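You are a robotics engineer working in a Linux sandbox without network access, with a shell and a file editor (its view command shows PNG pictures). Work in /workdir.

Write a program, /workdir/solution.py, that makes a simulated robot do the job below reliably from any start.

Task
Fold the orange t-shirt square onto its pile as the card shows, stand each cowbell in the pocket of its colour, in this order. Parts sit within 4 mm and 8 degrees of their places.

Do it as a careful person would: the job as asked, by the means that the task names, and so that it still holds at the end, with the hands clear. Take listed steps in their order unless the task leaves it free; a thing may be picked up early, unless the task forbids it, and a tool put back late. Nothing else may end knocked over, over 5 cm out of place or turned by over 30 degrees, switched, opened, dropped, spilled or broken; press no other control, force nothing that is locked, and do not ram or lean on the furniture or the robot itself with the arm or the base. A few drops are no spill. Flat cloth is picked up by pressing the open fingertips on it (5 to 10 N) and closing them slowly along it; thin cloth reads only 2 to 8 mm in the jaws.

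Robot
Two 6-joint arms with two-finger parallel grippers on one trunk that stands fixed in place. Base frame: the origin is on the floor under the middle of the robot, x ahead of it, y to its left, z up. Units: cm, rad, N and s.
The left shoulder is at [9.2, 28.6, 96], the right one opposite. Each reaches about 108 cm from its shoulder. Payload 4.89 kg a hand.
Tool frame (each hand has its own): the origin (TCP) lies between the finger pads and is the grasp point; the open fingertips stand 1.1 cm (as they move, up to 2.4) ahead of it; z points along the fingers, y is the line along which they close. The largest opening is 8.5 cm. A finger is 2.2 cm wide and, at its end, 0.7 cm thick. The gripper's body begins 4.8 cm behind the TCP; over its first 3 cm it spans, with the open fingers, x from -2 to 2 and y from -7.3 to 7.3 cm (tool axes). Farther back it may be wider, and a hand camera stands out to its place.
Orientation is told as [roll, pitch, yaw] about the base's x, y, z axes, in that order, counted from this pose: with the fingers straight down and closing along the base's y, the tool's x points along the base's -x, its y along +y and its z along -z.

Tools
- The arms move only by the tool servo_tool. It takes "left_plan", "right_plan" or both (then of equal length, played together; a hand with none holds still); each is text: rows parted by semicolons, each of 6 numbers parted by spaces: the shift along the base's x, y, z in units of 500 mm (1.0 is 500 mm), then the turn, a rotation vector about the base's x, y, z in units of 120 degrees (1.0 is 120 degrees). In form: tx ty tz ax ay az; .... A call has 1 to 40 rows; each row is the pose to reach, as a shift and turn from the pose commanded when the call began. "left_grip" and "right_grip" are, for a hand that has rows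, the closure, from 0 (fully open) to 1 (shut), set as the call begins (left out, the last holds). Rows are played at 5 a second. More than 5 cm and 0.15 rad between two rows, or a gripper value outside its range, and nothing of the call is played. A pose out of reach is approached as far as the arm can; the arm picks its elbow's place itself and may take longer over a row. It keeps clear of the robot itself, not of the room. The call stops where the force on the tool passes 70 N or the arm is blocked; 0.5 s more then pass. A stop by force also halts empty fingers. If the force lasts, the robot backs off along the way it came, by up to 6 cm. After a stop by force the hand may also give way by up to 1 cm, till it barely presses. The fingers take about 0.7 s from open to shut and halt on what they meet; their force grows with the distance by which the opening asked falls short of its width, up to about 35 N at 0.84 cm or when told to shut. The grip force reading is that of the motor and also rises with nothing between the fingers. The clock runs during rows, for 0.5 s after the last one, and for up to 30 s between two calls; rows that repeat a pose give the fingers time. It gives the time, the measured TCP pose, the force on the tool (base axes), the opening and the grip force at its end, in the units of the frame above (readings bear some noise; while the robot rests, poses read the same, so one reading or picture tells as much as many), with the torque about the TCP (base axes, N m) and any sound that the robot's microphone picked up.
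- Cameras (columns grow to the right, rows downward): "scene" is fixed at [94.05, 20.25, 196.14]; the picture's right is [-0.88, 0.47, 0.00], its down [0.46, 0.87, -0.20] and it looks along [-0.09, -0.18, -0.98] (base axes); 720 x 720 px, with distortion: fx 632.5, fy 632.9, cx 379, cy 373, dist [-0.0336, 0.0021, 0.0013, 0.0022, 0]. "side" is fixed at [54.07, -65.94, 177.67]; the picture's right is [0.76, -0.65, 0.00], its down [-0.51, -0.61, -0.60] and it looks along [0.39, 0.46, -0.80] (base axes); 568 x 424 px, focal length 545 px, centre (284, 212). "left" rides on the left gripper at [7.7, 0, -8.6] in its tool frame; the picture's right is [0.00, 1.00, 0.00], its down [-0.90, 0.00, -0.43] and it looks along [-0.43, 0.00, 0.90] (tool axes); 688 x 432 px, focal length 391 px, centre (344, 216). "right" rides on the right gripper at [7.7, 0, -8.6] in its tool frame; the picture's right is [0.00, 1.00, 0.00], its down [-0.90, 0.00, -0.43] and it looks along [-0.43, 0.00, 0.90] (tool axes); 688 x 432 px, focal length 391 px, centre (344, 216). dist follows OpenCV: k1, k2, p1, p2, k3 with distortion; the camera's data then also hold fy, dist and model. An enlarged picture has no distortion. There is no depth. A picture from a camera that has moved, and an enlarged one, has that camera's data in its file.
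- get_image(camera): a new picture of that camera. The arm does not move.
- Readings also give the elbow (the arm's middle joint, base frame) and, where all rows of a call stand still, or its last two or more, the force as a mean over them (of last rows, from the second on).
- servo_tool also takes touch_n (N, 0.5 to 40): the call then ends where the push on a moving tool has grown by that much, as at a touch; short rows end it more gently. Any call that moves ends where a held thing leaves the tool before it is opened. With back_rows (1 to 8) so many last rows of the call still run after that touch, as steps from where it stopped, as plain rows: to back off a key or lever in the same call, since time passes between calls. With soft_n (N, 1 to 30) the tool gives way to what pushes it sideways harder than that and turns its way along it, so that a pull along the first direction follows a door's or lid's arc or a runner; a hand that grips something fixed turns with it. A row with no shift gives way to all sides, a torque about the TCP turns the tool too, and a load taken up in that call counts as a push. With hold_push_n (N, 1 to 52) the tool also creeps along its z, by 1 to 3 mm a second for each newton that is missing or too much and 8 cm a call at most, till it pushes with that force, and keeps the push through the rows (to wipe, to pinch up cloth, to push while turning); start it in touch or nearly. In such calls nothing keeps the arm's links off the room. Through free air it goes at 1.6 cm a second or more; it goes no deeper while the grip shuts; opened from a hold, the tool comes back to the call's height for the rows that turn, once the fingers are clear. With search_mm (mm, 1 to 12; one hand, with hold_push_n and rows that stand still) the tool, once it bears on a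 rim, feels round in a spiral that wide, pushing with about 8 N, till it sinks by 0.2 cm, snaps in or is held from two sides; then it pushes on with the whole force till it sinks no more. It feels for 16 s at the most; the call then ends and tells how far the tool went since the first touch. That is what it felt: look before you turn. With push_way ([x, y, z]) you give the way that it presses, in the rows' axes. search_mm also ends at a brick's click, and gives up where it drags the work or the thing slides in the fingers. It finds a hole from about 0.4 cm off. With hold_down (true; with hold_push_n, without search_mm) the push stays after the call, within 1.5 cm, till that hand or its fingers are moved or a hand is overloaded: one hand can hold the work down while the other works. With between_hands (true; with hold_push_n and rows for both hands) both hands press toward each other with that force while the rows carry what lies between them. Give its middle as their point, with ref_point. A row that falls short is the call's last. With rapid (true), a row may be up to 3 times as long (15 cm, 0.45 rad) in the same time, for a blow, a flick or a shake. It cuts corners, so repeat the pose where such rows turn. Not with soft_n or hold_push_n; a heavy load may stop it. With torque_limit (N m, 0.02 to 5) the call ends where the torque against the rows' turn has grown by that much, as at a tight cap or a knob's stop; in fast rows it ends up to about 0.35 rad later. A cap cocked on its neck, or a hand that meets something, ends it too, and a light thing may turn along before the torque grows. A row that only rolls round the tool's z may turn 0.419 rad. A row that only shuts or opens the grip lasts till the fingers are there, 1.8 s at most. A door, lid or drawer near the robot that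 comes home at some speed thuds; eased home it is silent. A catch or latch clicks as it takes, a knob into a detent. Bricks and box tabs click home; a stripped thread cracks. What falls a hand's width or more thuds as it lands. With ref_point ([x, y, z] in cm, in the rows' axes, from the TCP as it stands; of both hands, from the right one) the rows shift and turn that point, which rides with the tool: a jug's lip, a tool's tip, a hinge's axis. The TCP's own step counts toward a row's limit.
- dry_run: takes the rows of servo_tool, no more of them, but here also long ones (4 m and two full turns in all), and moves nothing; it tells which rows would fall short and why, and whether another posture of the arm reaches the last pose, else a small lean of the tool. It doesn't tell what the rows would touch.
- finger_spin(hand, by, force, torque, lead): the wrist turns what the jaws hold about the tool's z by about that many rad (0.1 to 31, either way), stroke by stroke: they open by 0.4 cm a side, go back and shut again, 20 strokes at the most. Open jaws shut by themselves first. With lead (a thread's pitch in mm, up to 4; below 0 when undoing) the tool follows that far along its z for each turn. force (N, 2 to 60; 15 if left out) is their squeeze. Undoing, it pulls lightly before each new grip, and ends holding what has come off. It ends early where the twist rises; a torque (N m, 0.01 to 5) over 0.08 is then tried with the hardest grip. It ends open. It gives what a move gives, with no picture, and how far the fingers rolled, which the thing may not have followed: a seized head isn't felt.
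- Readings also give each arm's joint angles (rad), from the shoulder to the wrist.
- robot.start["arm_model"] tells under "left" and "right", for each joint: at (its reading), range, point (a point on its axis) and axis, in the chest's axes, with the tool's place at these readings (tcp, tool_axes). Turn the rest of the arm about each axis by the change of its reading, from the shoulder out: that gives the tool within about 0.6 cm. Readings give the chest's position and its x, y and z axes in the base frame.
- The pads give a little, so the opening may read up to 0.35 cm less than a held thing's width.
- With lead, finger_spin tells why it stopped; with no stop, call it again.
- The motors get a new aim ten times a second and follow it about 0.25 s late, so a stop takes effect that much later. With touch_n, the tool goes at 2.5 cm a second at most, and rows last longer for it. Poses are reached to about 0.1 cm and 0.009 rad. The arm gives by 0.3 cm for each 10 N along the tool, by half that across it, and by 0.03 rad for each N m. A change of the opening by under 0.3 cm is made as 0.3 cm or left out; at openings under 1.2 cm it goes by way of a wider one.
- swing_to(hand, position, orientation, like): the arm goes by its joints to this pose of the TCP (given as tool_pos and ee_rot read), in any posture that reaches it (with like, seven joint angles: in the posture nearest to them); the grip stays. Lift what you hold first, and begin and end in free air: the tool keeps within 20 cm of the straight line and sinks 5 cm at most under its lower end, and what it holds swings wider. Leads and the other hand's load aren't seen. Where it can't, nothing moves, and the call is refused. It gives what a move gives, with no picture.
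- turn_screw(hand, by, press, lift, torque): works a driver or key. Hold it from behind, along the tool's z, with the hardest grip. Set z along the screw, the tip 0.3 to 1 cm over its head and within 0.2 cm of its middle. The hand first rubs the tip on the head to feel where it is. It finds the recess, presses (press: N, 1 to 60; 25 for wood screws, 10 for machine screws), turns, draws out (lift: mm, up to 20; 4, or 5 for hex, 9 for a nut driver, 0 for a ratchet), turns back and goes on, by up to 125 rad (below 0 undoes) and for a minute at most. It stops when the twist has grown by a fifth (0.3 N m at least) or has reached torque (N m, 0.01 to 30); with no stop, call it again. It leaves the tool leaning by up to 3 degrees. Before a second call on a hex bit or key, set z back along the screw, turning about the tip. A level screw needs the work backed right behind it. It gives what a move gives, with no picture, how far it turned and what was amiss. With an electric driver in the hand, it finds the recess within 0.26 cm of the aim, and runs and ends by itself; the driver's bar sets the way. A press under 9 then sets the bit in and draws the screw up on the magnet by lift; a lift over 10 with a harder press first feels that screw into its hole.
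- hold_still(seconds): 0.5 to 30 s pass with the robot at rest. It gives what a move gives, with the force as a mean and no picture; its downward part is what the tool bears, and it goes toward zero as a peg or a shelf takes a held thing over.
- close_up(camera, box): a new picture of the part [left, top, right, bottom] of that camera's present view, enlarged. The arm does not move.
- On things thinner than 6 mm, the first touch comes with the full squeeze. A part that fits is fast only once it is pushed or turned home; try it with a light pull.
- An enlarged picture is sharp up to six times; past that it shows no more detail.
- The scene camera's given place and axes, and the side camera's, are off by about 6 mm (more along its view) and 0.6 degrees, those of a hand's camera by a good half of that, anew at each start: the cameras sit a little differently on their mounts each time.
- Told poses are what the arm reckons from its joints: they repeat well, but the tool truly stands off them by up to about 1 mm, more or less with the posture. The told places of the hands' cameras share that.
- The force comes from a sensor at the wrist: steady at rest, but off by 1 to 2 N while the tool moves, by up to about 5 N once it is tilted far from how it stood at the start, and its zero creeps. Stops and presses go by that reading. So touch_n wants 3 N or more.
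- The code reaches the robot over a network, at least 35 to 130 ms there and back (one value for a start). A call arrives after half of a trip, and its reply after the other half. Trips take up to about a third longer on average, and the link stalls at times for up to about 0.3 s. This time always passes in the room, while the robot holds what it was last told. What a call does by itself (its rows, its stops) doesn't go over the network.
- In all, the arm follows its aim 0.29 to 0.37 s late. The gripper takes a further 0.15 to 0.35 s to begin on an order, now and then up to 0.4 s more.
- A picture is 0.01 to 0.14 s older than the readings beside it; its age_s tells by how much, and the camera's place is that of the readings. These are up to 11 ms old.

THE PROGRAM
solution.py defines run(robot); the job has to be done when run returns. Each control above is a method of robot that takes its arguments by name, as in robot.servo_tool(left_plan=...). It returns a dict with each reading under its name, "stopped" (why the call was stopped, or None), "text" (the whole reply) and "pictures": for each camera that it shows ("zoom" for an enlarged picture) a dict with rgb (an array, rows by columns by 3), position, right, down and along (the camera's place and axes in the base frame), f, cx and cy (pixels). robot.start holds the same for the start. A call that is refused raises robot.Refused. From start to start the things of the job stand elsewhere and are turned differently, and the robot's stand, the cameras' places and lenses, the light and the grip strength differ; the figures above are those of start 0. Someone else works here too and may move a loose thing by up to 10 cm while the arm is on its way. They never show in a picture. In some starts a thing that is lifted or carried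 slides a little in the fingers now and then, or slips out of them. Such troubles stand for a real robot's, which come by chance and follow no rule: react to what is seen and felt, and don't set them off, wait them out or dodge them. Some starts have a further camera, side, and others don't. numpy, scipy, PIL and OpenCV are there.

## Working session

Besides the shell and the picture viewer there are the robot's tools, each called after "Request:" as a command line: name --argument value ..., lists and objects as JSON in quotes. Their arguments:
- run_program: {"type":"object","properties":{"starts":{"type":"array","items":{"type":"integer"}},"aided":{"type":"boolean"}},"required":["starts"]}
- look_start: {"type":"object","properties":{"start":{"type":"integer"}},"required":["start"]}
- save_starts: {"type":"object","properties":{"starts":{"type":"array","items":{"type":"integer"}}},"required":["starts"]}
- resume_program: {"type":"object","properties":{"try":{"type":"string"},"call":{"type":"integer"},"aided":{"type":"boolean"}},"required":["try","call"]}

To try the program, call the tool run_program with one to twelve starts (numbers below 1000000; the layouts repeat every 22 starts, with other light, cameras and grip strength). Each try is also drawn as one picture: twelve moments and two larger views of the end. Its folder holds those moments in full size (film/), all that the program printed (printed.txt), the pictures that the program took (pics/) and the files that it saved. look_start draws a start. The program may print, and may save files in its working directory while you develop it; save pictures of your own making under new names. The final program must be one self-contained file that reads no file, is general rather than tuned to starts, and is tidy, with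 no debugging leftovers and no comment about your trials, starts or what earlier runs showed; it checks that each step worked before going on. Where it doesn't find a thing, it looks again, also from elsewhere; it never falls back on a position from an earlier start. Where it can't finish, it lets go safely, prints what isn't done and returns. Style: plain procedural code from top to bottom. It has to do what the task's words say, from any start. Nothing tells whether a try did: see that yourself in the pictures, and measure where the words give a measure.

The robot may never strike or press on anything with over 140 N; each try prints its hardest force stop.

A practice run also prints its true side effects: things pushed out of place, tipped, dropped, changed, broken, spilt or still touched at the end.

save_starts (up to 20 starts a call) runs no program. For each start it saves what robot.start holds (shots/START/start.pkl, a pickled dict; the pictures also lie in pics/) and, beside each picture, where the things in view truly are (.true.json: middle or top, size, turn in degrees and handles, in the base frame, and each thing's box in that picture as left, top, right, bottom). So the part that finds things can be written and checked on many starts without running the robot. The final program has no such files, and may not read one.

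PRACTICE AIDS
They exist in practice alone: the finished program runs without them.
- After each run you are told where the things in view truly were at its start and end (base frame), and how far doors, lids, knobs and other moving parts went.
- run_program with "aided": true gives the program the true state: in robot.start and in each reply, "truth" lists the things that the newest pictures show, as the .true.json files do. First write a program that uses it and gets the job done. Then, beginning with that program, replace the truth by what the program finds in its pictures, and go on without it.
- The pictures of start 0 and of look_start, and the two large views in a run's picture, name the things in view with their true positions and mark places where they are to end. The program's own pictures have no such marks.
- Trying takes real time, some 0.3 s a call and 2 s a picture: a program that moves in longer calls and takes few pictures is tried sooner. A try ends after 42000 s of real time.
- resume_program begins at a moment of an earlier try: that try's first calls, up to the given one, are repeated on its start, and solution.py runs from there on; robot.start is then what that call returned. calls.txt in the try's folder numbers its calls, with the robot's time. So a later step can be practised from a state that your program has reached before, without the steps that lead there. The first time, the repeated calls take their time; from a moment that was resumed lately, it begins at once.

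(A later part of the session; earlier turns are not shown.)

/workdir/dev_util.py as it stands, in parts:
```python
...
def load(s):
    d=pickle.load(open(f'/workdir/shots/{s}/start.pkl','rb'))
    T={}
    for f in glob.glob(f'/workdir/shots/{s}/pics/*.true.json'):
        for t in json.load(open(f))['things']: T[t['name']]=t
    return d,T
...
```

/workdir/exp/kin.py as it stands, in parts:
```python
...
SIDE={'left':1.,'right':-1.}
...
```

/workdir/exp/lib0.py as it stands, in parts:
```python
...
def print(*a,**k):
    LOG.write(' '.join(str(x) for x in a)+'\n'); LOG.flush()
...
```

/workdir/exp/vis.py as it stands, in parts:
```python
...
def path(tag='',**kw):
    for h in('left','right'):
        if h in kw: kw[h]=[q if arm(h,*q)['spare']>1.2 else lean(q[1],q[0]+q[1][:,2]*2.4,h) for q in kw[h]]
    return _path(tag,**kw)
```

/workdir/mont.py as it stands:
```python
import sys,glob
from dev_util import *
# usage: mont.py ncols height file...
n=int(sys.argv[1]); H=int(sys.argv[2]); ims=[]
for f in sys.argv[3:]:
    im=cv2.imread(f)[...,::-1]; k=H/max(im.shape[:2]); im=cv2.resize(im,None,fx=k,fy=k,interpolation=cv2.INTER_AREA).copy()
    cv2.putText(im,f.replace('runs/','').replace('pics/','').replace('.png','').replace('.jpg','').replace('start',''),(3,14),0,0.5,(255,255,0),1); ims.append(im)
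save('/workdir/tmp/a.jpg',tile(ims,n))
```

View /workdir/tmp/a.jpg

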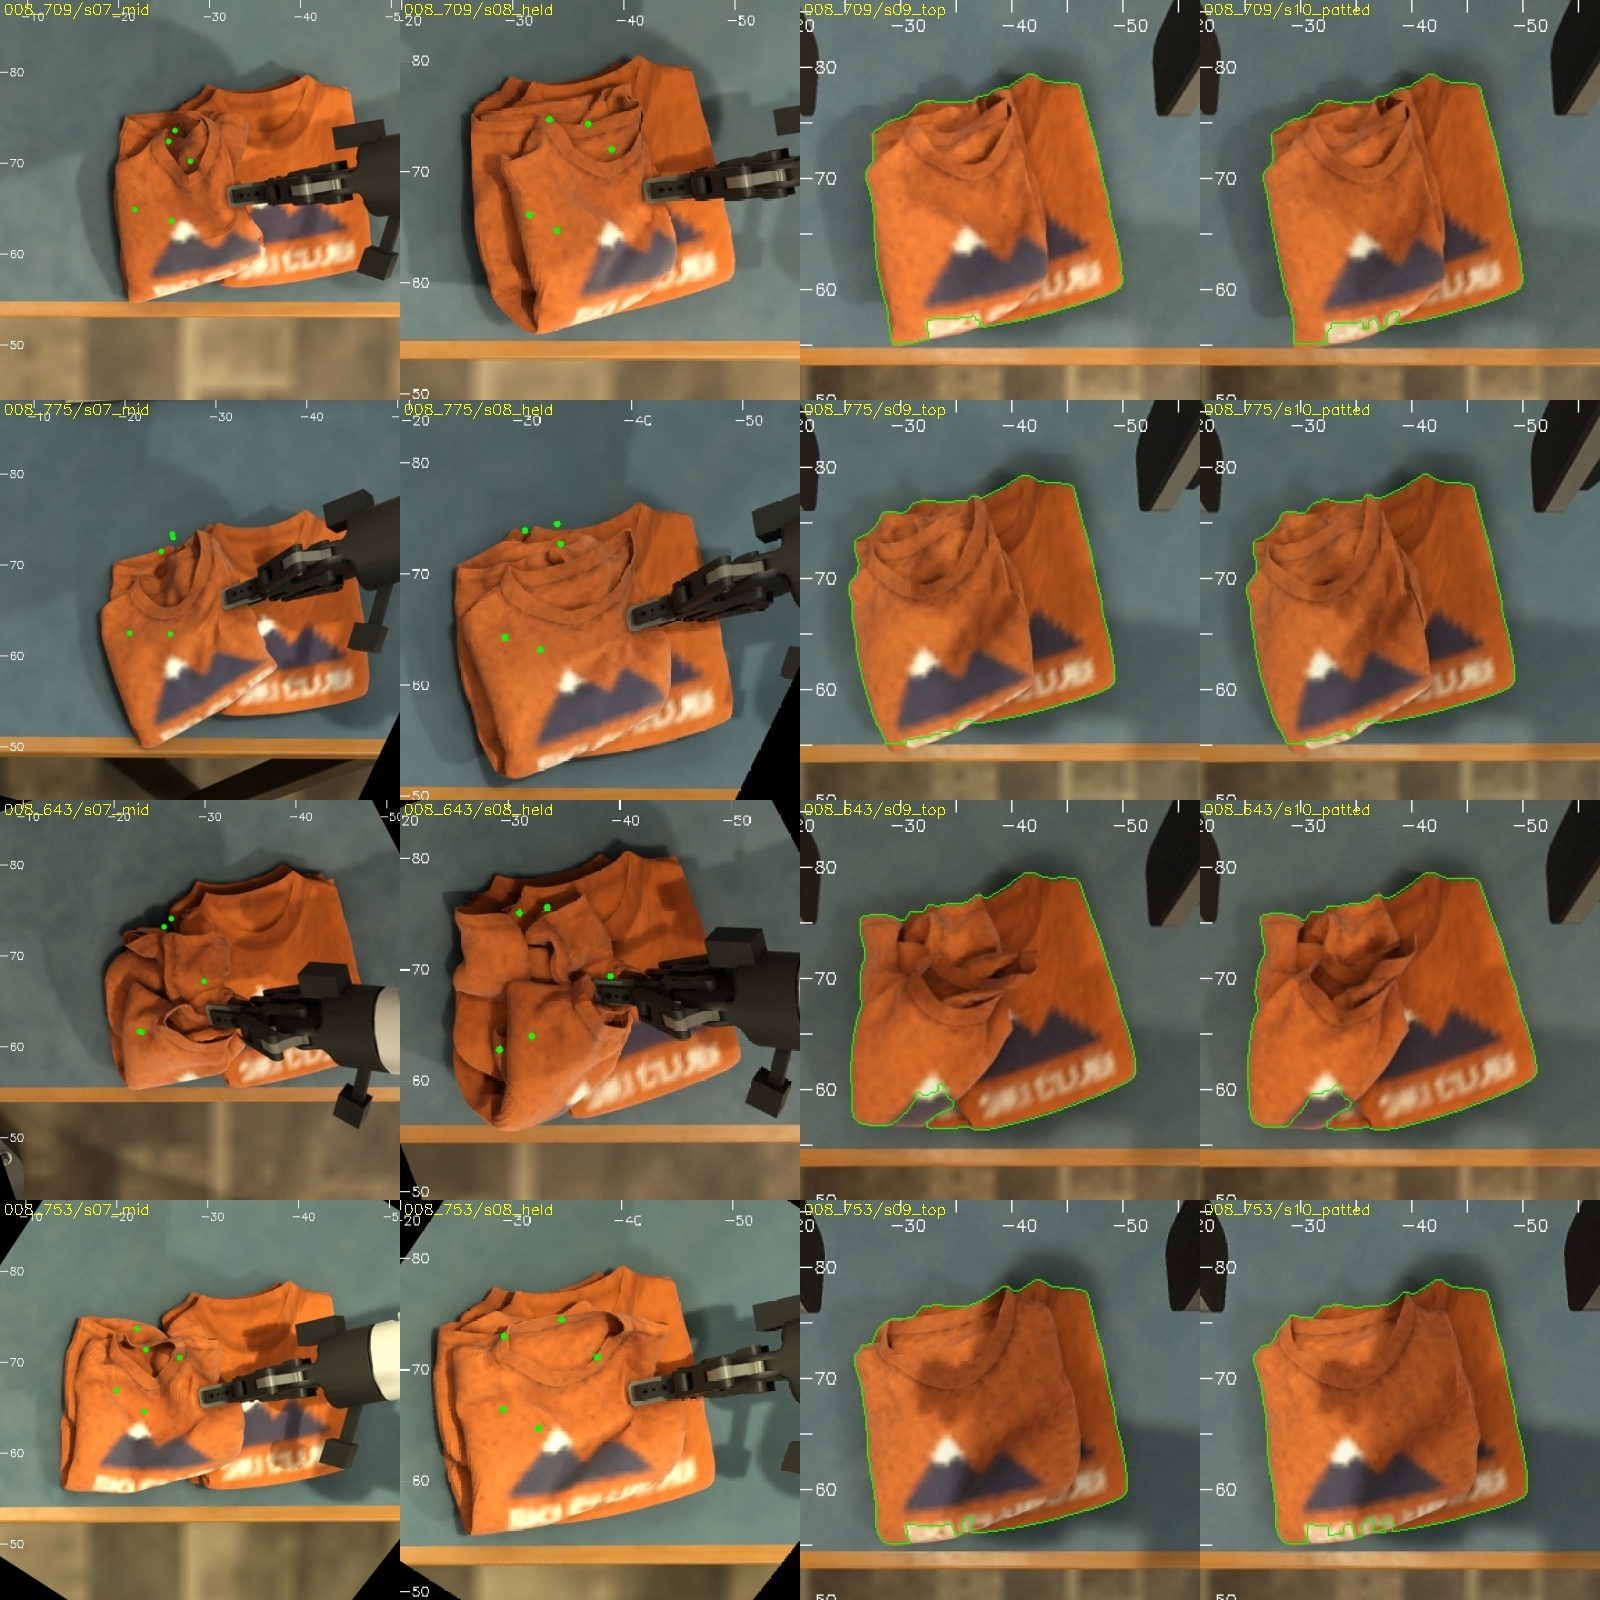

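```bash
cd /workdir; tail -62 runs/008_start709/calls.txt | cut -c1-110 | head -50; ls runs/008_start709/pics | grep png | tail -32
```

```text
60 121.7 s servo_tool
61 123.7 s servo_tool
62 127.2 s servo_tool
63 130.7 s servo_tool
64 132.3 s servo_tool
65 132.3 s get_image
66 133.6 s servo_tool
67 133.7 s get_image
68 136.9 s servo_tool
69 139.4 s servo_tool
70 141.3 s servo_tool
71 141.3 s get_image
72 141.5 s get_image
73 144.1 s servo_tool
74 144.2 s get_image
75 144.3 s get_image
76 147.1 s servo_tool
77 147.2 s close_up
78 150.8 s servo_tool
79 150.8 s get_image
80 151.0 s get_image
81 155.2 s servo_tool
82 155.3 s get_image
83 155.4 s get_image
84 157.4 s servo_tool
85 158.8 s servo_tool
86 161.8 s servo_tool
87 163.9 s servo_tool
88 165.8 s servo_tool
89 165.8 s get_image
90 167.1 s servo_tool
91 167.2 s get_image
92 169.3 s servo_tool
93 172.3 s servo_tool
94 174.1 s servo_tool
95 174.2 s get_image
96 177.0 s servo_tool
97 177.1 s get_image
98 180.5 s servo_tool
99 180.6 s close_up
100 183.2 s servo_tool
101 183.3 s get_image
102 183.4 s close_up
103 184.8 s servo_tool
104 187.0 s servo_tool
105 190.4 s servo_tool
106 190.5 s get_image
107 192.4 s servo_tool
108 192.5 s get_image
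109 193.7 s servo_tool
054_left.png
055_right.png
064_left.png
066_left.png
071_left.png
072_right.png
074_left.png
075_right.png
083_left.png
085_left.png
090_left.png
091_right.png
093_left.png
094_right.png
097_zoom.png
099_scene.png
100_side.png
102_left.png
103_right.png
110_left.png
112_left.png
117_right.png
119_right.png
121_zoom.png
124_right.png
125_zoom.png
129_left.png
131_right.png
134_right.png
143_right.png
145_right.png
146_left.png
```

```bash
cd /workdir; python3 mont.py 3 600 runs/008_start709/pics/{090_left,091_right,093_left,094_right,097_zoom,100_side,102_left,103_right,110_left}.png
```

```text
(no output)
```

View /workdir/tmp/a.jpg

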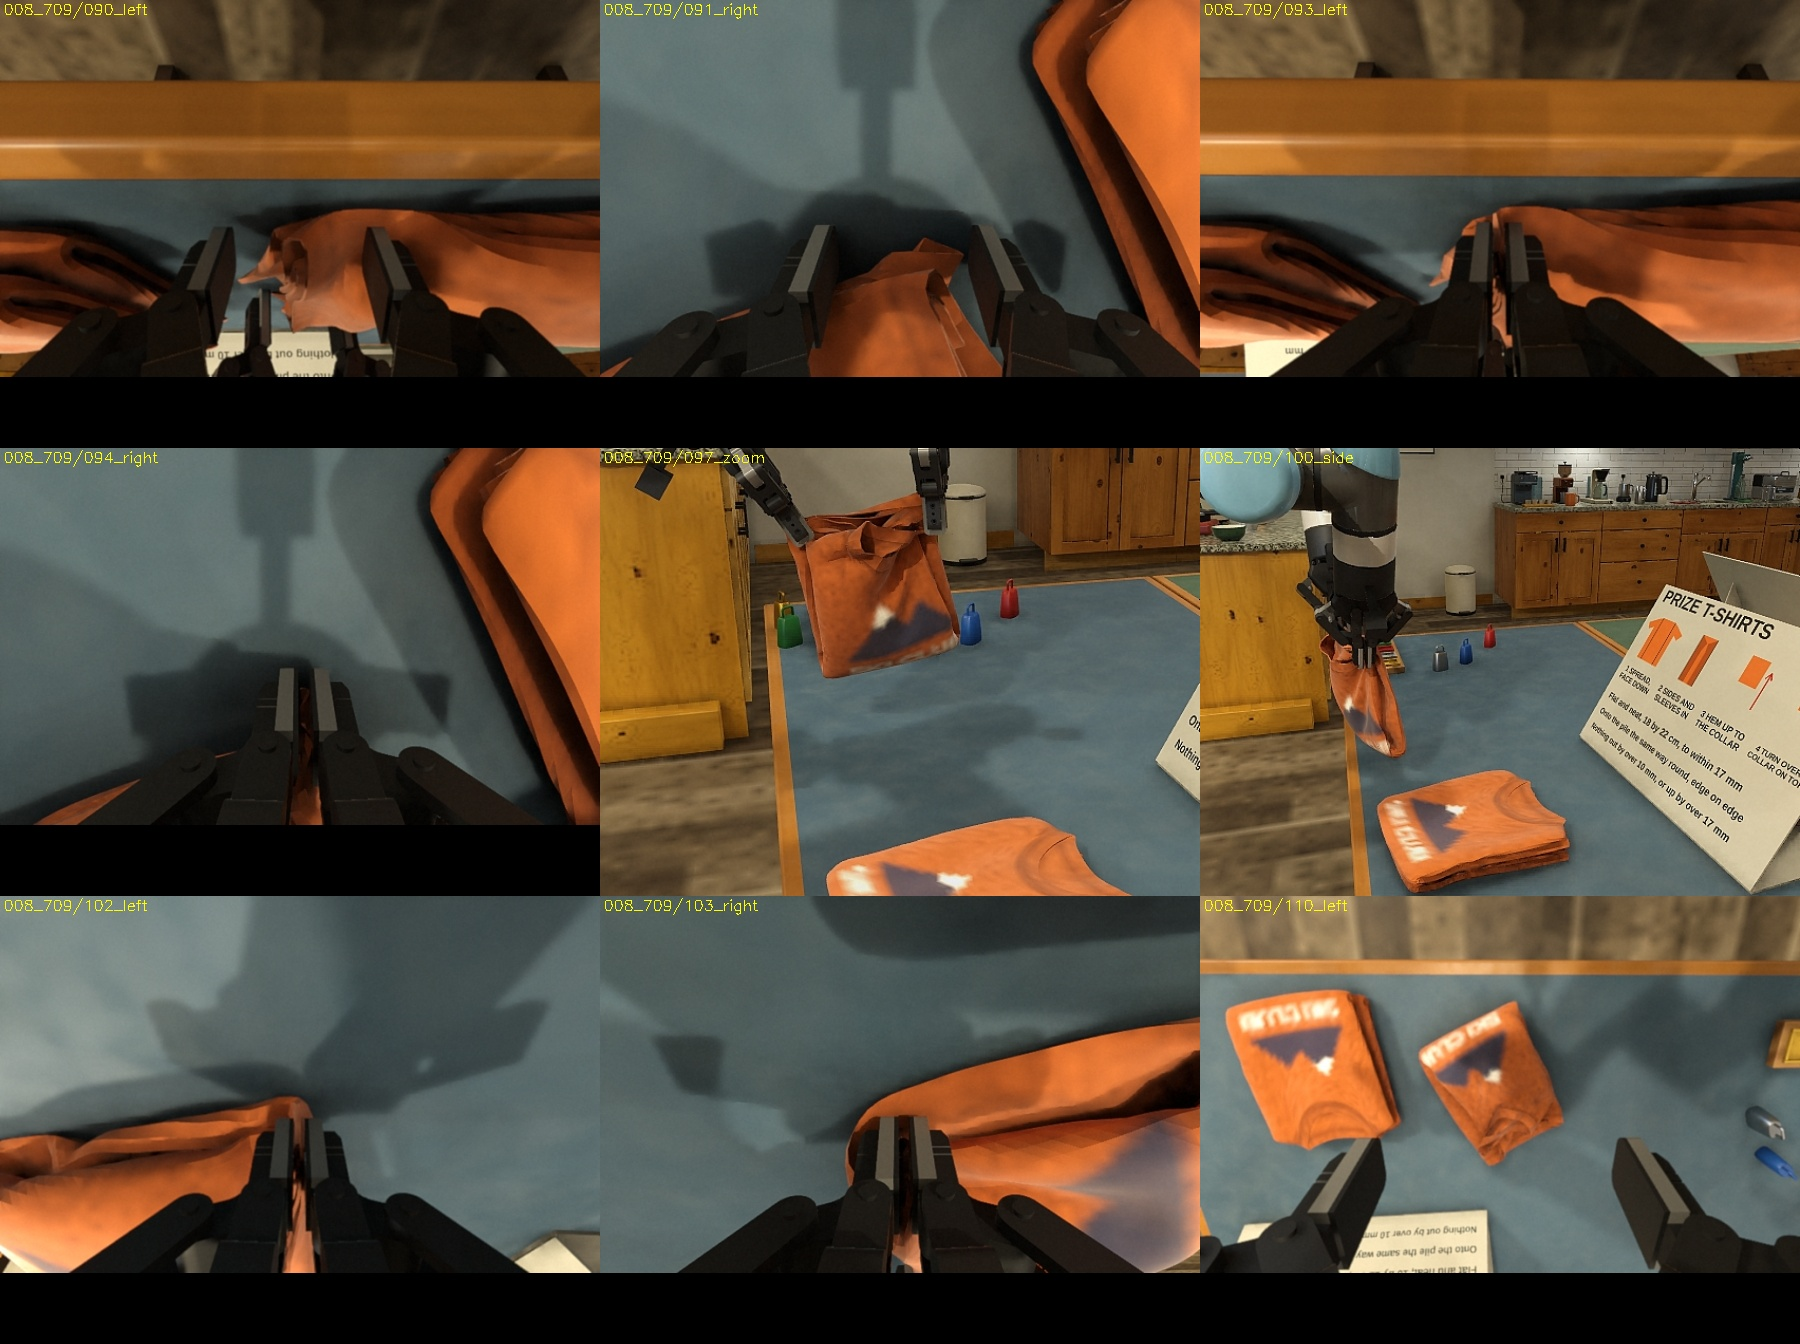

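```bash
cd /workdir; cat tmp/lay.py; cat > tmp/geo.py <<'E'
import sys; sys.path.insert(0,'/workdir')
from dev_util import *
for s in range(22):
    d=pickle.load(open(f'/workdir/shots/{s}/start.pkl','rb'))
    L=json.load(open(glob.glob(f'/workdir/shots/{s}/pics/*scene.true.json')[0]))['things']
    P=[t for t in L if 'folded' in t['name']]; top=max(P,key=lambda t:t['centre'][2]); c=np.array(top['centre'][:2])
    sh=[t for t in L if t['name']=='orange t-shirt'][0]
    print(s,'pile',c,top['yaw']+90,'dR %.0f dL %.0f'%(np.hypot(*(c-[6,-42])),np.hypot(*(c-[6,42]))),'heap',sh['centre'][:2],list(d['pictures']),[ (t['name'][:8],t['centre'][:2]) for t in L if 'shirt' not in t['name'] and 'cowbell' not in t['name']][:3])
E
python3 tmp/geo.py; python3 tmp/lay.py; ls -t tmp | head
```

```text
import sys; sys.path.insert(0,'/workdir')
from dev_util import *
ims=[]
for s in range(22):
    d,T=load(s); o=ortho(d['pictures']['scene'],74,25,135,-95,80,2.6).copy()
    P=lambda x,y:(int((80-y)*2.6),int((135-x)*2.6))
    for b in (42,-42): cv2.circle(o,P(6,b),int(92.7*2.6),(255,255,255),1)
    for n,t in T.items():
        if 'cowbell' in n: cv2.circle(o,P(*t['centre'][:2]),7,(255,0,255),1)
    cv2.putText(o,str(s),(4,18),0,.7,(255,255,0),2); ims.append(o)
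save('tmp/a.jpg',tile(ims,4))
a.jpg
geo.py
s05_t.jpg
s04_t.jpg
s03_t.jpg
s02_t.jpg
s01_t.jpg
mock_start115
mock_start49
mock_start5Traceback (most recent call last):
  File "/workdir/tmp/geo.py", line 6, in <module>
    P=[t for t in L if 'folded' in t['name']]; top=max(P,key=lambda t:t['centre'][2]); c=np.array(top['centre'][:2])
                                                   ~~~^^^^^^^^^^^^^^^^^^^^^^^^^^^^^^^
ValueError: max() iterable argument is empty
```

```bash
cd /workdir; cat > tmp/geo.py <<'E'
import sys; sys.path.insert(0,'/workdir')
from dev_util import *
for s in range(22):
    d=pickle.load(open(f'/workdir/shots/{s}/start.pkl','rb'))
    L=sum([json.load(open(f))['things'] for f in glob.glob(f'/workdir/shots/{s}/pics/*.true.json')],[])
    P=[t for t in L if 'folded' in t['name']]
    sh=[t for t in L if t['name']=='orange t-shirt'][0]
    if P:
        top=max(P,key=lambda t:t['centre'][2]); c=np.array(top['centre'][:2])
        print(s,'pile',c,top['yaw']+90,'dR %.0f dL %.0f'%(np.hypot(*(c-[6,-42])),np.hypot(*(c-[6,42]))),'heap',sh['centre'][:2],list(d['pictures'])[-1:],len(d['pictures']))
    else: print(s,'no pile',set(t['name'] for t in L))
E
python3 tmp/geo.py
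```

```text
0 no pile {'red cowbell', 'prize board', 'green cowbell', 'silver cowbell', 'blue cowbell', 'gold cowbell', 'orange t-shirt'}
1 pile [ 69.7 -52. ] -5.0 dR 64 dL 114 heap [76.8, -19.7] ['side'] 4
2 pile [ 76.7 -56. ] 1.0 dR 72 dL 121 heap [83.1, -26.6] ['side'] 4
3 no pile {'red cowbell', 'prize board', 'green cowbell', 'silver cowbell', 'blue cowbell', 'gold cowbell', 'orange t-shirt'}
4 no pile {'red cowbell', 'prize board', 'green cowbell', 'silver cowbell', 'blue cowbell', 'gold cowbell', 'orange t-shirt'}
5 no pile {'red cowbell', 'prize board', 'green cowbell', 'silver cowbell', 'blue cowbell', 'gold cowbell', 'orange t-shirt'}
6 no pile {'red cowbell', 'prize board', 'green cowbell', 'silver cowbell', 'blue cowbell', 'gold cowbell', 'orange t-shirt'}
7 no pile {'red cowbell', 'prize board', 'green cowbell', 'silver cowbell', 'blue cowbell', 'gold cowbell', 'orange t-shirt'}
8 pile [ 71.9 -50.5] -29.0 dR 66 dL 114 heap [64.6, -19.6] ['side'] 4
9 no pile {'red cowbell', 'prize board', 'green cowbell', 'silver cowbell', 'blue cowbell', 'gold cowbell', 'orange t-shirt'}
10 pile [ 70.9 -59.8] -21.0 dR 67 dL 121 heap [75.8, -35.7] ['side'] 4
11 pile [ 68.8 -63.4] -9.0 dR 66 dL 123 heap [74.0, -27.4] ['side'] 4
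12 pile [ 72.7 -65. ] -19.0 dR 71 dL 126 heap [66.1, -28.8] ['side'] 4
13 no pile {'red cowbell', 'prize board', 'green cowbell', 'silver cowbell', 'blue cowbell', 'gold cowbell', 'orange t-shirt'}
14 no pile {'red cowbell', 'prize board', 'green cowbell', 'silver cowbell', 'blue cowbell', 'gold cowbell', 'orange t-shirt'}
15 no pile {'red cowbell', 'prize board', 'green cowbell', 'silver cowbell', 'blue cowbell', 'gold cowbell', 'orange t-shirt'}
16 no pile {'red cowbell', 'prize board', 'green cowbell', 'silver cowbell', 'blue cowbell', 'gold cowbell', 'orange t-shirt'}
17 no pile {'red cowbell', 'prize board', 'green cowbell', 'silver cowbell', 'blue cowbell', 'gold cowbell', 'orange t-shirt'}
18 pile [ 75.4 -59.1] 3.0 dR 71 dL 123 heap [79.4, -34.3] ['side'] 4
19 no pile {'red cowbell', 'prize board', 'green cowbell', 'silver cowbell', 'blue cowbell', 'gold cowbell', 'orange t-shirt'}
20 pile [ 82.9 -50.8] -3.0 dR 77 dL 121 heap [82.1, -24.0] ['side'] 4
21 no pile {'red cowbell', 'prize board', 'green cowbell', 'silver cowbell', 'blue cowbell', 'gold cowbell', 'orange t-shirt'}
```

View /workdir/tmp/a.jpg

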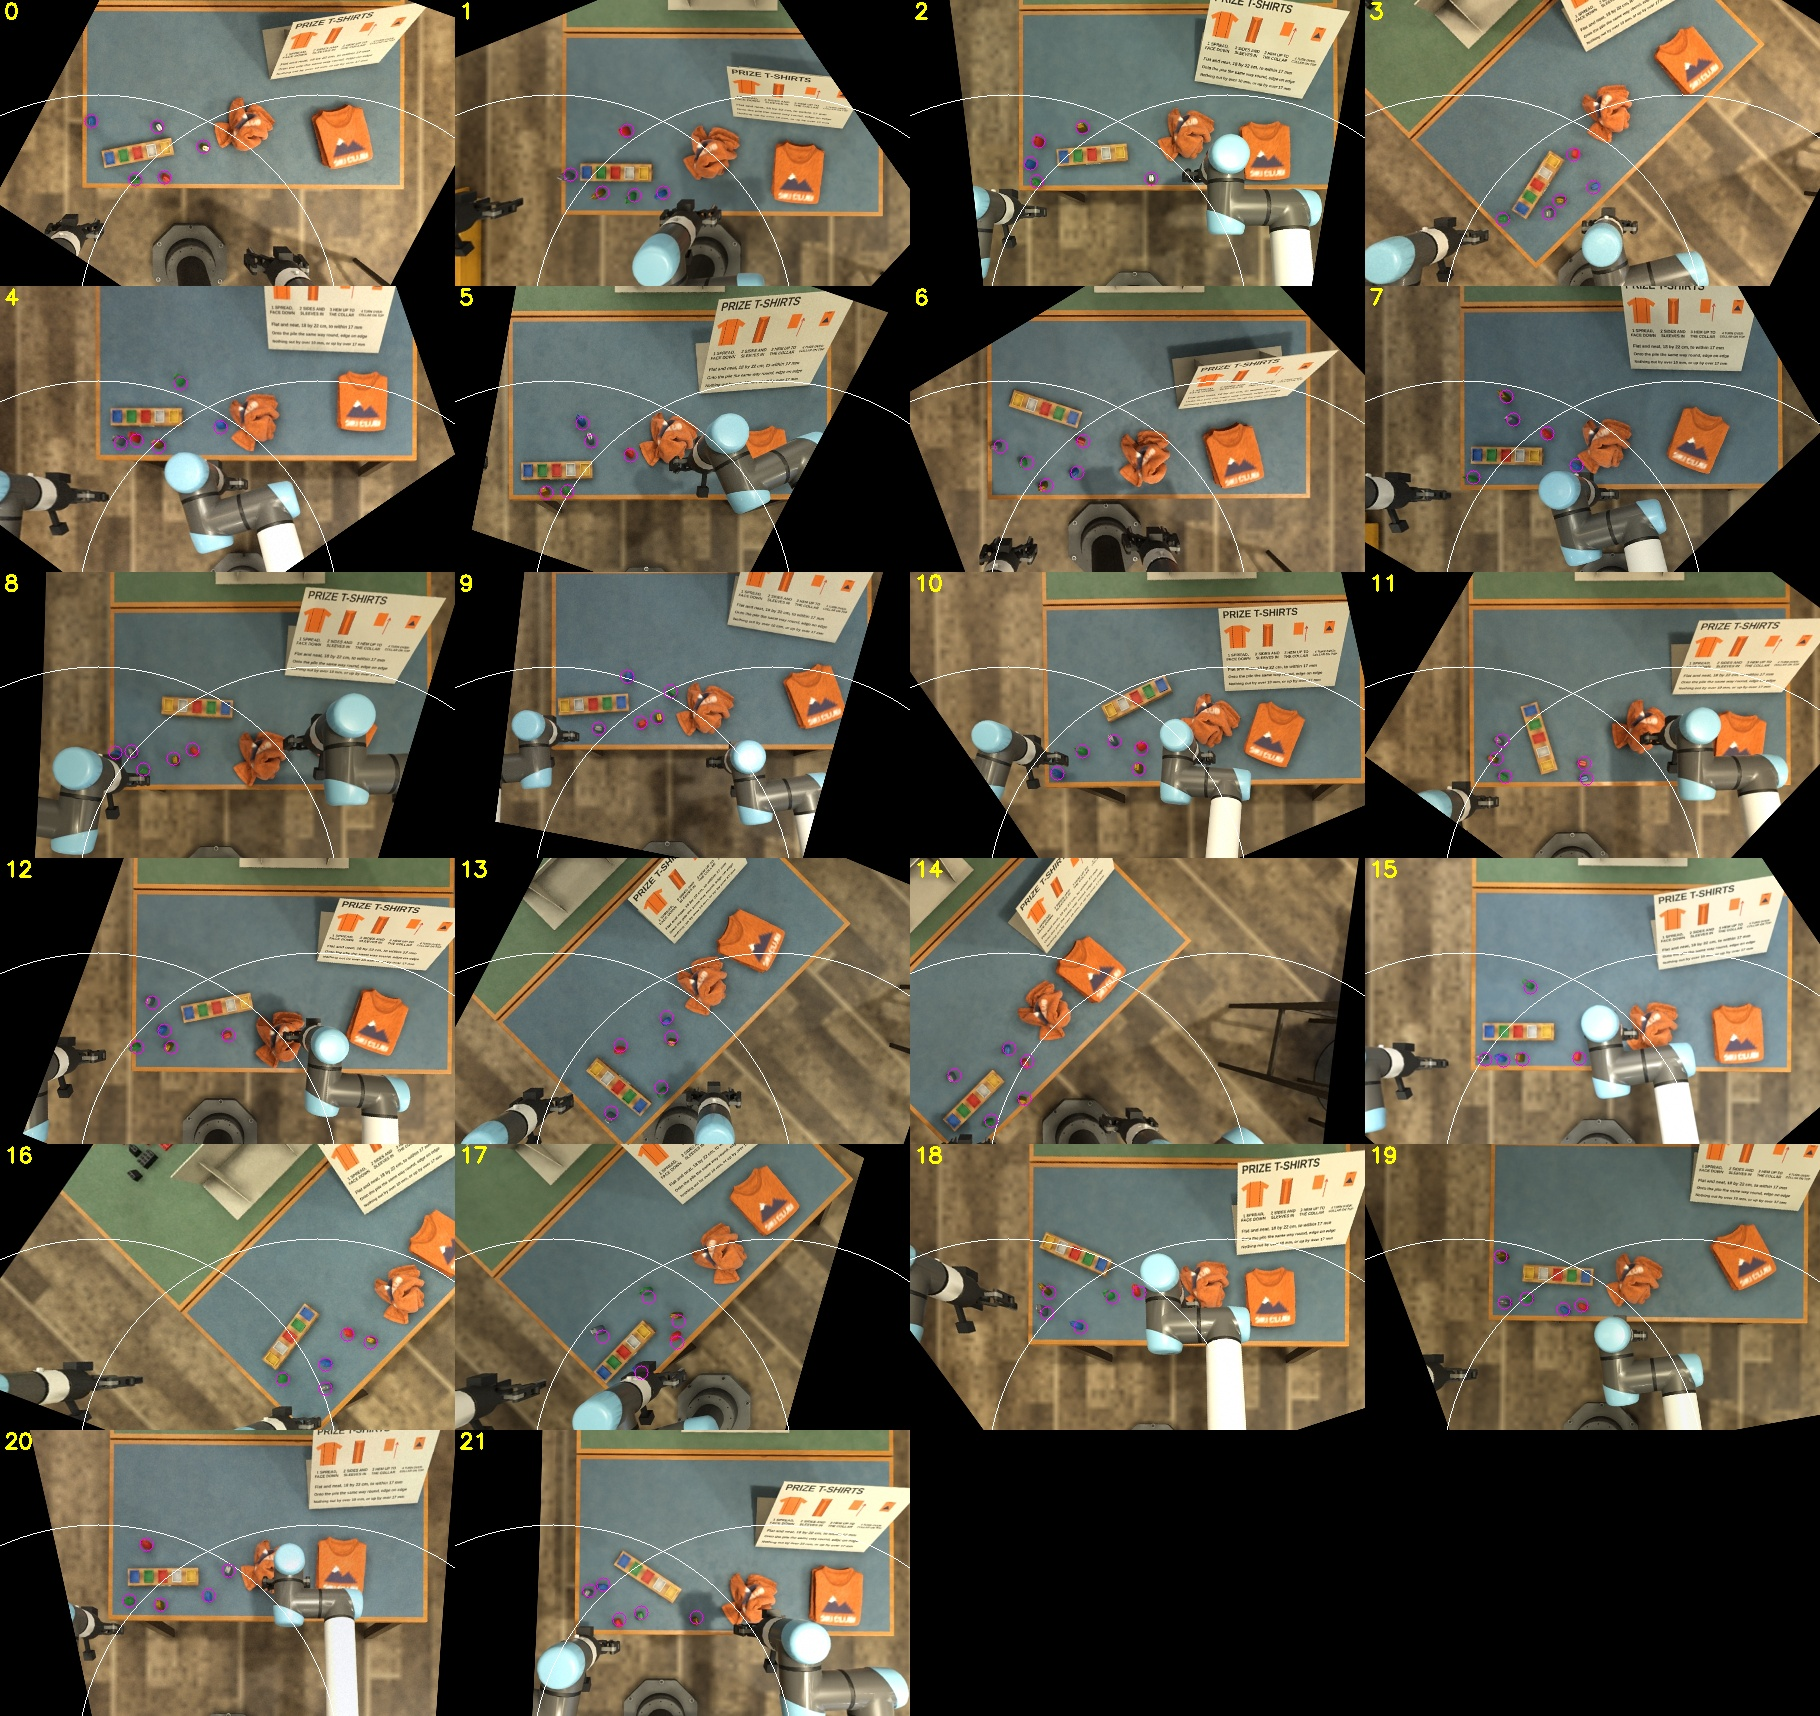

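```bash
cd /workdir
cat > solution.py <<'E'
import time
def run(robot):
    t=time.time()
    for i in range(3): robot.hold_still(seconds=3)
    print('real',t,time.time())
E
```

```text
(no output)
```

Request:
run_program --starts '[5]' --aided true

```text
start 5: the program ran to its end; ended at 11 s after 3 calls; force stops 0; side effects: none; picture: runs/009_start5/film.png
truly, at the start (base frame, cm): orange t-shirt middle [74.5, -2.8, 77.5], its own corners (two of the hem, then the upper outer ends) [[69.9, -3.0, 74.3], [73.9, -4.0, 74.1], [78.4, -10.4, 74.1], [73.4, 7.6, 74.1]], the middle of its top edge [79.9, -1.9, 74.7], 21% lying open; prize board middle [63.3, 40.1, 75.2], turned 1.0 degrees; gold cowbell middle [55.4, 44.8, 76.9], turned 109.0 degrees; silver cowbell middle [75.2, 27.4, 76.9], turned 22.0 degrees; red cowbell middle [69.7, 12.4, 76.9], turned -128.0 degrees; green cowbell middle [56.0, 36.6, 76.9], turned 35.0 degrees; blue cowbell middle [82.1, 30.9, 76.9], turned -131.0 degrees
truly, at the end (base frame, cm): orange t-shirt middle [74.5, -2.8, 77.5], its own corners (two of the hem, then the upper outer ends) [[69.9, -3.0, 74.3], [73.9, -4.0, 74.1], [78.4, -10.4, 74.1], [73.4, 7.6, 74.1]], the middle of its top edge [79.9, -1.9, 74.7], 21% lying open; prize board middle [63.3, 40.1, 75.2], turned 1.0 degrees; gold cowbell middle [55.4, 44.8, 76.9], turned 109.0 degrees; silver cowbell middle [75.2, 27.4, 76.9], turned 22.0 degrees; red cowbell middle [69.7, 12.4, 76.9], turned -128.0 degrees; green cowbell middle [56.0, 36.6, 76.9], turned 35.0 degrees; blue cowbell middle [82.1, 30.9, 76.9], turned -131.0 degrees
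real 1798556902.600467 1798556928.6404772
```

Request:
run_program --starts '[27]' --aided true

```text
start 27: the program ran to its end; ended at 11 s after 3 calls; force stops 0; side effects: none; picture: runs/010_start27/film.png
truly, at the start (base frame, cm): orange t-shirt middle [74.5, -2.8, 77.5], its own corners (two of the hem, then the upper outer ends) [[69.9, -3.0, 74.3], [73.9, -4.0, 74.1], [78.4, -10.4, 74.1], [73.4, 7.6, 74.1]], the middle of its top edge [79.9, -1.9, 74.7], 21% lying open; prize board middle [63.3, 40.1, 75.2], turned 1.0 degrees; gold cowbell middle [55.4, 44.8, 76.9], turned 109.0 degrees; silver cowbell middle [75.2, 27.4, 76.9], turned 22.0 degrees; red cowbell middle [69.7, 12.4, 76.9], turned -128.0 degrees; green cowbell middle [56.0, 36.6, 76.9], turned 35.0 degrees; blue cowbell middle [82.1, 30.9, 76.9], turned -131.0 degrees
truly, at the end (base frame, cm): orange t-shirt middle [74.5, -2.8, 77.5], its own corners (two of the hem, then the upper outer ends) [[69.9, -3.0, 74.3], [73.9, -4.0, 74.1], [78.4, -10.4, 74.1], [73.4, 7.6, 74.1]], the middle of its top edge [79.9, -1.9, 74.7], 21% lying open; prize board middle [63.3, 40.1, 75.2], turned 1.0 degrees; gold cowbell middle [55.4, 44.8, 76.9], turned 109.0 degrees; silver cowbell middle [75.2, 27.4, 76.9], turned 22.0 degrees; red cowbell middle [69.7, 12.4, 76.9], turned -128.0 degrees; green cowbell middle [56.0, 36.6, 76.9], turned 35.0 degrees; blue cowbell middle [82.1, 30.9, 76.9], turned -131.0 degrees
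real 1798557002.1623383 1798557025.092842
```

```bash
cd /workdir; for s in 709 775 753; do ls runs/008_start$s/pics/*_left.png | tail -1;  ls runs/008_start$s/pics/*_right.png | tail -7 | head -3; done > tmp/l.txt; python3 mont.py 4 480 $(cat tmp/l.txt); for s in 709 775 753; do grep SHIRT runs/008_start$s/log.txt | tail -6 | cut -c1-260; done
```

```text
   SHIRT {'centre': [64.0, -4.4, 92.2], 'own_corners': [[62.7, -8.1, 100.3], [67.8, -3.9, 99.2], [63.0, -5.4, 92.4], [60.4, -8.3, 93.3]], 'neck': [68.1, -6.9, 99.7], 'lies_open': 0.1, 'top_z': 103.3}
   SHIRT {'centre': [68.6, -12.3, 75.9], 'own_corners': [[77.1, -8.1, 76.3], [76.7, -14.0, 74.9], [68.2, -12.2, 76.2], [68.1, -8.0, 78.2]], 'neck': [77.0, -12.7, 77.8], 'lies_open': 0.22, 'top_z': 79.0}
   SHIRT {'centre': [64.0, -25.9, 78.7], 'own_corners': [[73.6, -26.2, 78.4], [70.2, -27.9, 83.0], [63.7, -25.8, 78.1], [64.9, -21.8, 78.3]], 'neck': [72.4, -25.5, 82.2], 'lies_open': 0.16, 'top_z': 85.7}
   SHIRT {'centre': [65.1, -34.7, 80.0], 'own_corners': [[74.7, -33.3, 79.1], [72.0, -38.9, 79.2], [64.7, -34.0, 80.6], [66.1, -31.5, 82.3]], 'neck': [74.3, -36.8, 80.7], 'lies_open': 0.2, 'top_z': 83.5}
   SHIRT {'centre': [64.9, -34.4, 79.9], 'own_corners': [[74.7, -33.1, 79.3], [71.9, -38.8, 79.2], [64.6, -33.8, 80.7], [65.9, -31.0, 82.3]], 'neck': [74.2, -36.6, 80.6], 'lies_open': 0.2, 'top_z': 83.1}
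   SHIRT {'centre': [64.8, -34.3, 79.6], 'own_corners': [[74.7, -33.1, 79.2], [71.9, -38.8, 79.1], [64.4, -33.6, 80.1], [65.8, -30.8, 82.0]], 'neck': [74.1, -36.4, 80.4], 'lies_open': 0.21, 'top_z': 82.6}
   SHIRT {'centre': [64.6, -2.7, 92.2], 'own_corners': [[60.2, -6.2, 99.4], [68.2, -5.0, 99.9], [63.0, -2.9, 92.2], [60.4, -6.2, 92.1]], 'neck': [67.4, -6.2, 99.0], 'lies_open': 0.1, 'top_z': 102.4}
   SHIRT {'centre': [69.5, 0.0, 75.6], 'own_corners': [[79.0, 3.0, 75.2], [80.2, -1.6, 76.4], [68.2, 1.9, 75.1], [68.6, 5.1, 77.9]], 'neck': [77.8, 0.2, 77.2], 'lies_open': 0.25, 'top_z': 80.2}
   SHIRT {'centre': [63.3, -25.7, 79.0], 'own_corners': [[73.0, -25.3, 76.4], [73.4, -25.2, 79.1], [62.4, -25.0, 76.8], [62.5, -20.5, 77.8]], 'neck': [71.5, -24.0, 80.5], 'lies_open': 0.18, 'top_z': 86.5}
   SHIRT {'centre': [64.5, -33.8, 79.2], 'own_corners': [[73.9, -30.4, 79.4], [74.5, -33.3, 80.6], [63.2, -31.8, 78.8], [64.3, -28.6, 80.3]], 'neck': [72.7, -33.6, 82.1], 'lies_open': 0.21, 'top_z': 82.6}
   SHIRT {'centre': [64.4, -33.4, 79.1], 'own_corners': [[74.1, -29.7, 79.5], [74.6, -33.0, 80.4], [63.1, -31.6, 78.6], [64.0, -28.0, 79.5]], 'neck': [72.9, -33.0, 81.9], 'lies_open': 0.21, 'top_z': 82.8}
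   SHIRT {'centre': [64.3, -33.3, 78.9], 'own_corners': [[74.2, -29.4, 79.3], [74.7, -33.0, 79.9], [63.1, -31.4, 78.5], [63.8, -27.7, 79.1]], 'neck': [73.3, -32.7, 80.9], 'lies_open': 0.21, 'top_z': 82.9}
   SHIRT {'centre': [65.4, -2.5, 92.4], 'own_corners': [[61.2, -4.4, 100.6], [71.7, -3.5, 102.1], [62.2, -2.5, 92.5], [59.6, -5.7, 93.9]], 'neck': [66.2, -5.8, 99.4], 'lies_open': 0.11, 'top_z': 103.6}
   SHIRT {'centre': [70.1, -10.4, 75.6], 'own_corners': [[77.0, -4.3, 75.8], [82.7, -16.2, 74.1], [68.8, -8.0, 74.5], [69.9, -4.5, 76.7]], 'neck': [74.6, -9.2, 77.5], 'lies_open': 0.28, 'top_z': 79.9}
   SHIRT {'centre': [64.9, -24.3, 78.1], 'own_corners': [[73.7, -22.2, 75.7], [70.5, -26.9, 78.0], [64.6, -23.0, 74.7], [66.9, -20.0, 76.7]], 'neck': [71.4, -23.2, 80.4], 'lies_open': 0.21, 'top_z': 86.2}
   SHIRT {'centre': [65.4, -35.2, 79.1], 'own_corners': [[73.0, -29.4, 79.6], [71.1, -37.8, 79.0], [64.7, -32.5, 78.9], [66.4, -29.3, 79.2]], 'neck': [74.5, -34.6, 82.3], 'lies_open': 0.23, 'top_z': 85.0}
   SHIRT {'centre': [65.4, -35.0, 79.0], 'own_corners': [[73.1, -29.0, 79.3], [71.1, -37.6, 78.9], [64.6, -32.3, 79.0], [66.4, -28.9, 79.0]], 'neck': [75.4, -34.3, 80.3], 'lies_open': 0.24, 'top_z': 82.4}
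   SHIRT {'centre': [65.4, -35.0, 78.9], 'own_corners': [[73.1, -28.9, 79.3], [71.1, -37.5, 78.9], [64.7, -32.3, 78.9], [66.4, -28.8, 78.9]], 'neck': [75.4, -34.3, 79.2], 'lies_open': 0.24, 'top_z': 82.0}
```

View /workdir/tmp/a.jpg

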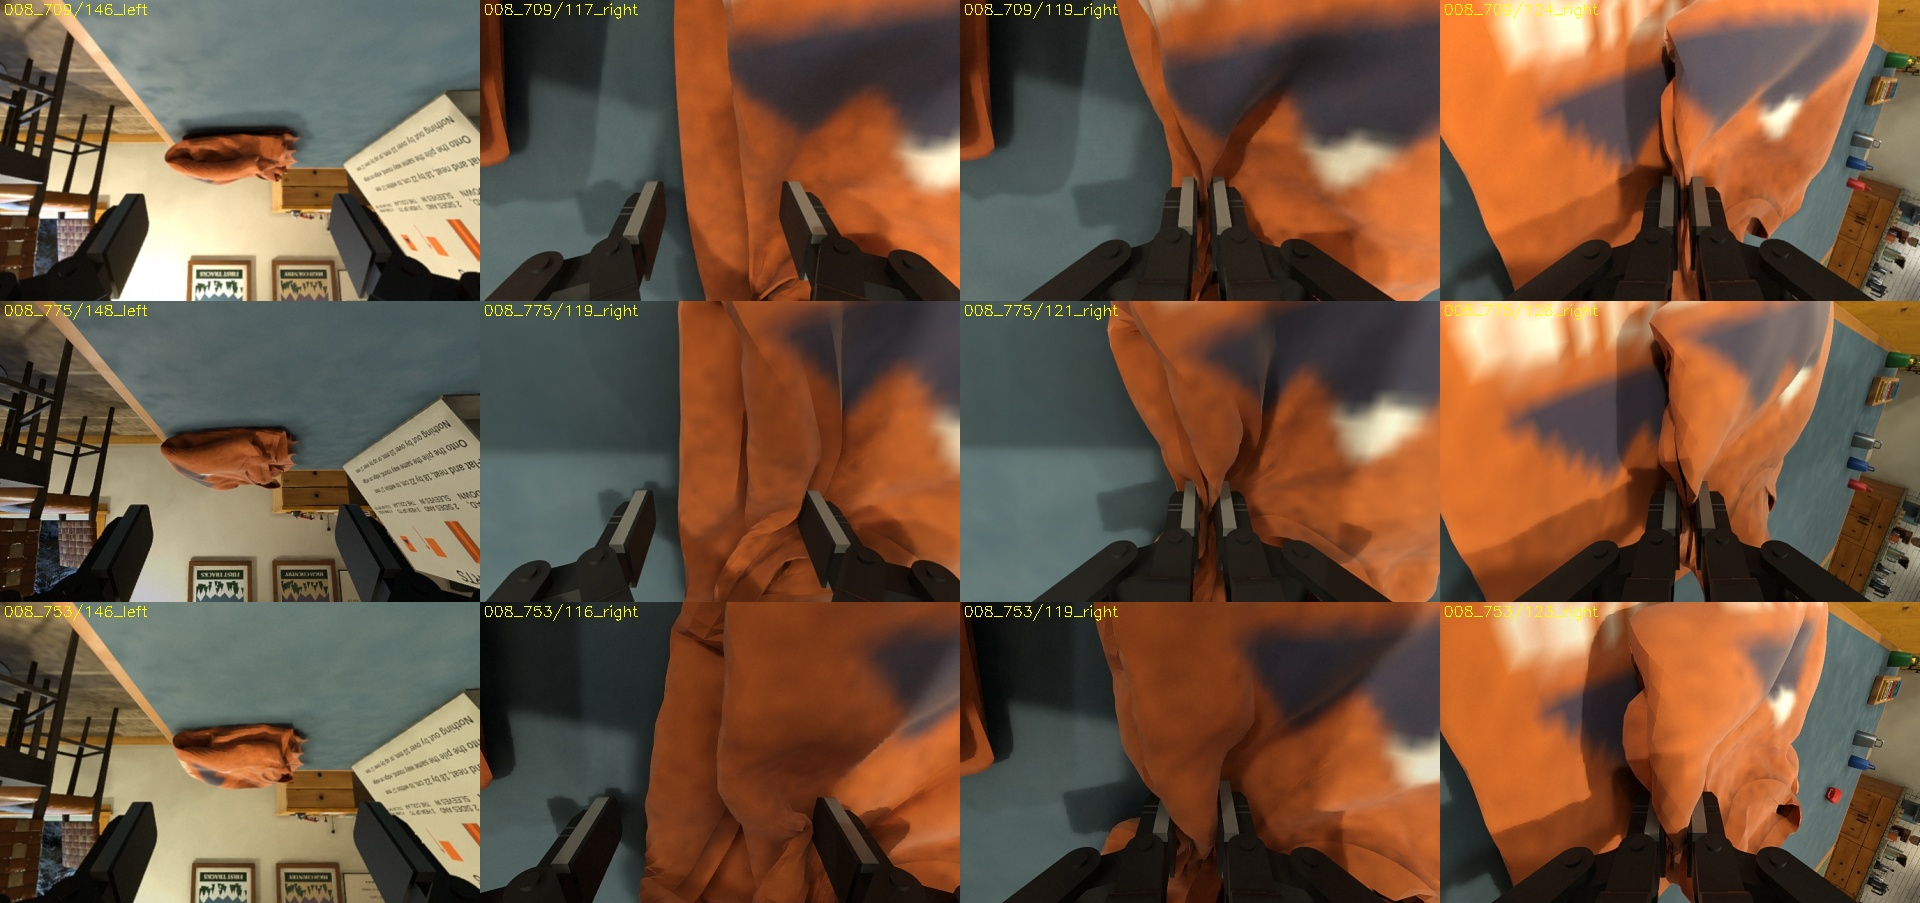

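```bash
cd /workdir; python3 mont.py 4 470 runs/008_start{533,555,577,643}/s03_fold1.jpg runs/008_start{533,555,577,643}/s04_fold2.jpg runs/008_start{599,687,709,775}/s04_fold2.jpg; grep -h -E '^near|^strip' runs/008_start{533,577,643,709,775}/log.txt | cut -c1-200
```

```text
near [-2.87433155e-02  5.64744736e+01] far [-8.28947368e-02  8.35244243e+01] hem [3.95256917e-03 2.12355762e+01] yc -23.0625 neck 66.75 12.125 sleeve [90.025 -8.75 ]
strip [-1.71886937e-03  5.64790990e+01] [-9.35828877e-03  7.49197025e+01] L 44.463542441124176 width 18.274247192963152 18.61392284186401
near [1.25334225e-03 5.61514507e+01] far [-8.12693498e-03  8.20875392e+01] hem [-0.07855731 25.67927508] yc -23.4375 neck 66.625 9.875 sleeve [86.91666667 -9.25347222]
strip [-6.89338235e-03  5.61743408e+01] [1.80481283e-02 7.16904105e+01] L 43.33378666083456 width 16.021666275478424 14.940856172014271
near [-2.89360337e-02  5.62659873e+01] far [-5.08578431e-02  8.21553692e+01] hem [-6.49350649e-03  2.03575120e+01] yc -23.8125 neck 65.375 12.875 sleeve [88.16576087 -9.9375    ]
strip [-4.99665775e-02  5.62934179e+01] [8.94050802e-03 7.19776783e+01] L 43.876475145995634 width 16.880897530464026 14.296262254901947
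near [-2.19024927e-02  5.66189573e+01] far [-5.08578431e-02  8.23705959e+01] hem [4.94071146e-03 1.94504334e+01] yc -24.0625 neck 66.4375 11.5 sleeve [ 88.375 -11.5  ]
strip [-2.86597594e-02  5.62821395e+01] [1.62516711e-02 7.10621405e+01] L 44.086865459881665 width 15.690551764540402 13.710547571301255
near [9.27473262e-03 5.72683249e+01] far [-1.57378741e-02  8.34947057e+01] hem [-0.06154715 25.36913546] yc -22.6875 neck 65.9375 13.0 sleeve [ 89.03232759 -10.4375    ]
strip [-2.50668449e-04  5.72108696e+01] [3.67229278e-02 7.31274884e+01] L 43.873859804315614 width 16.709198108573652 15.087023729946544
```

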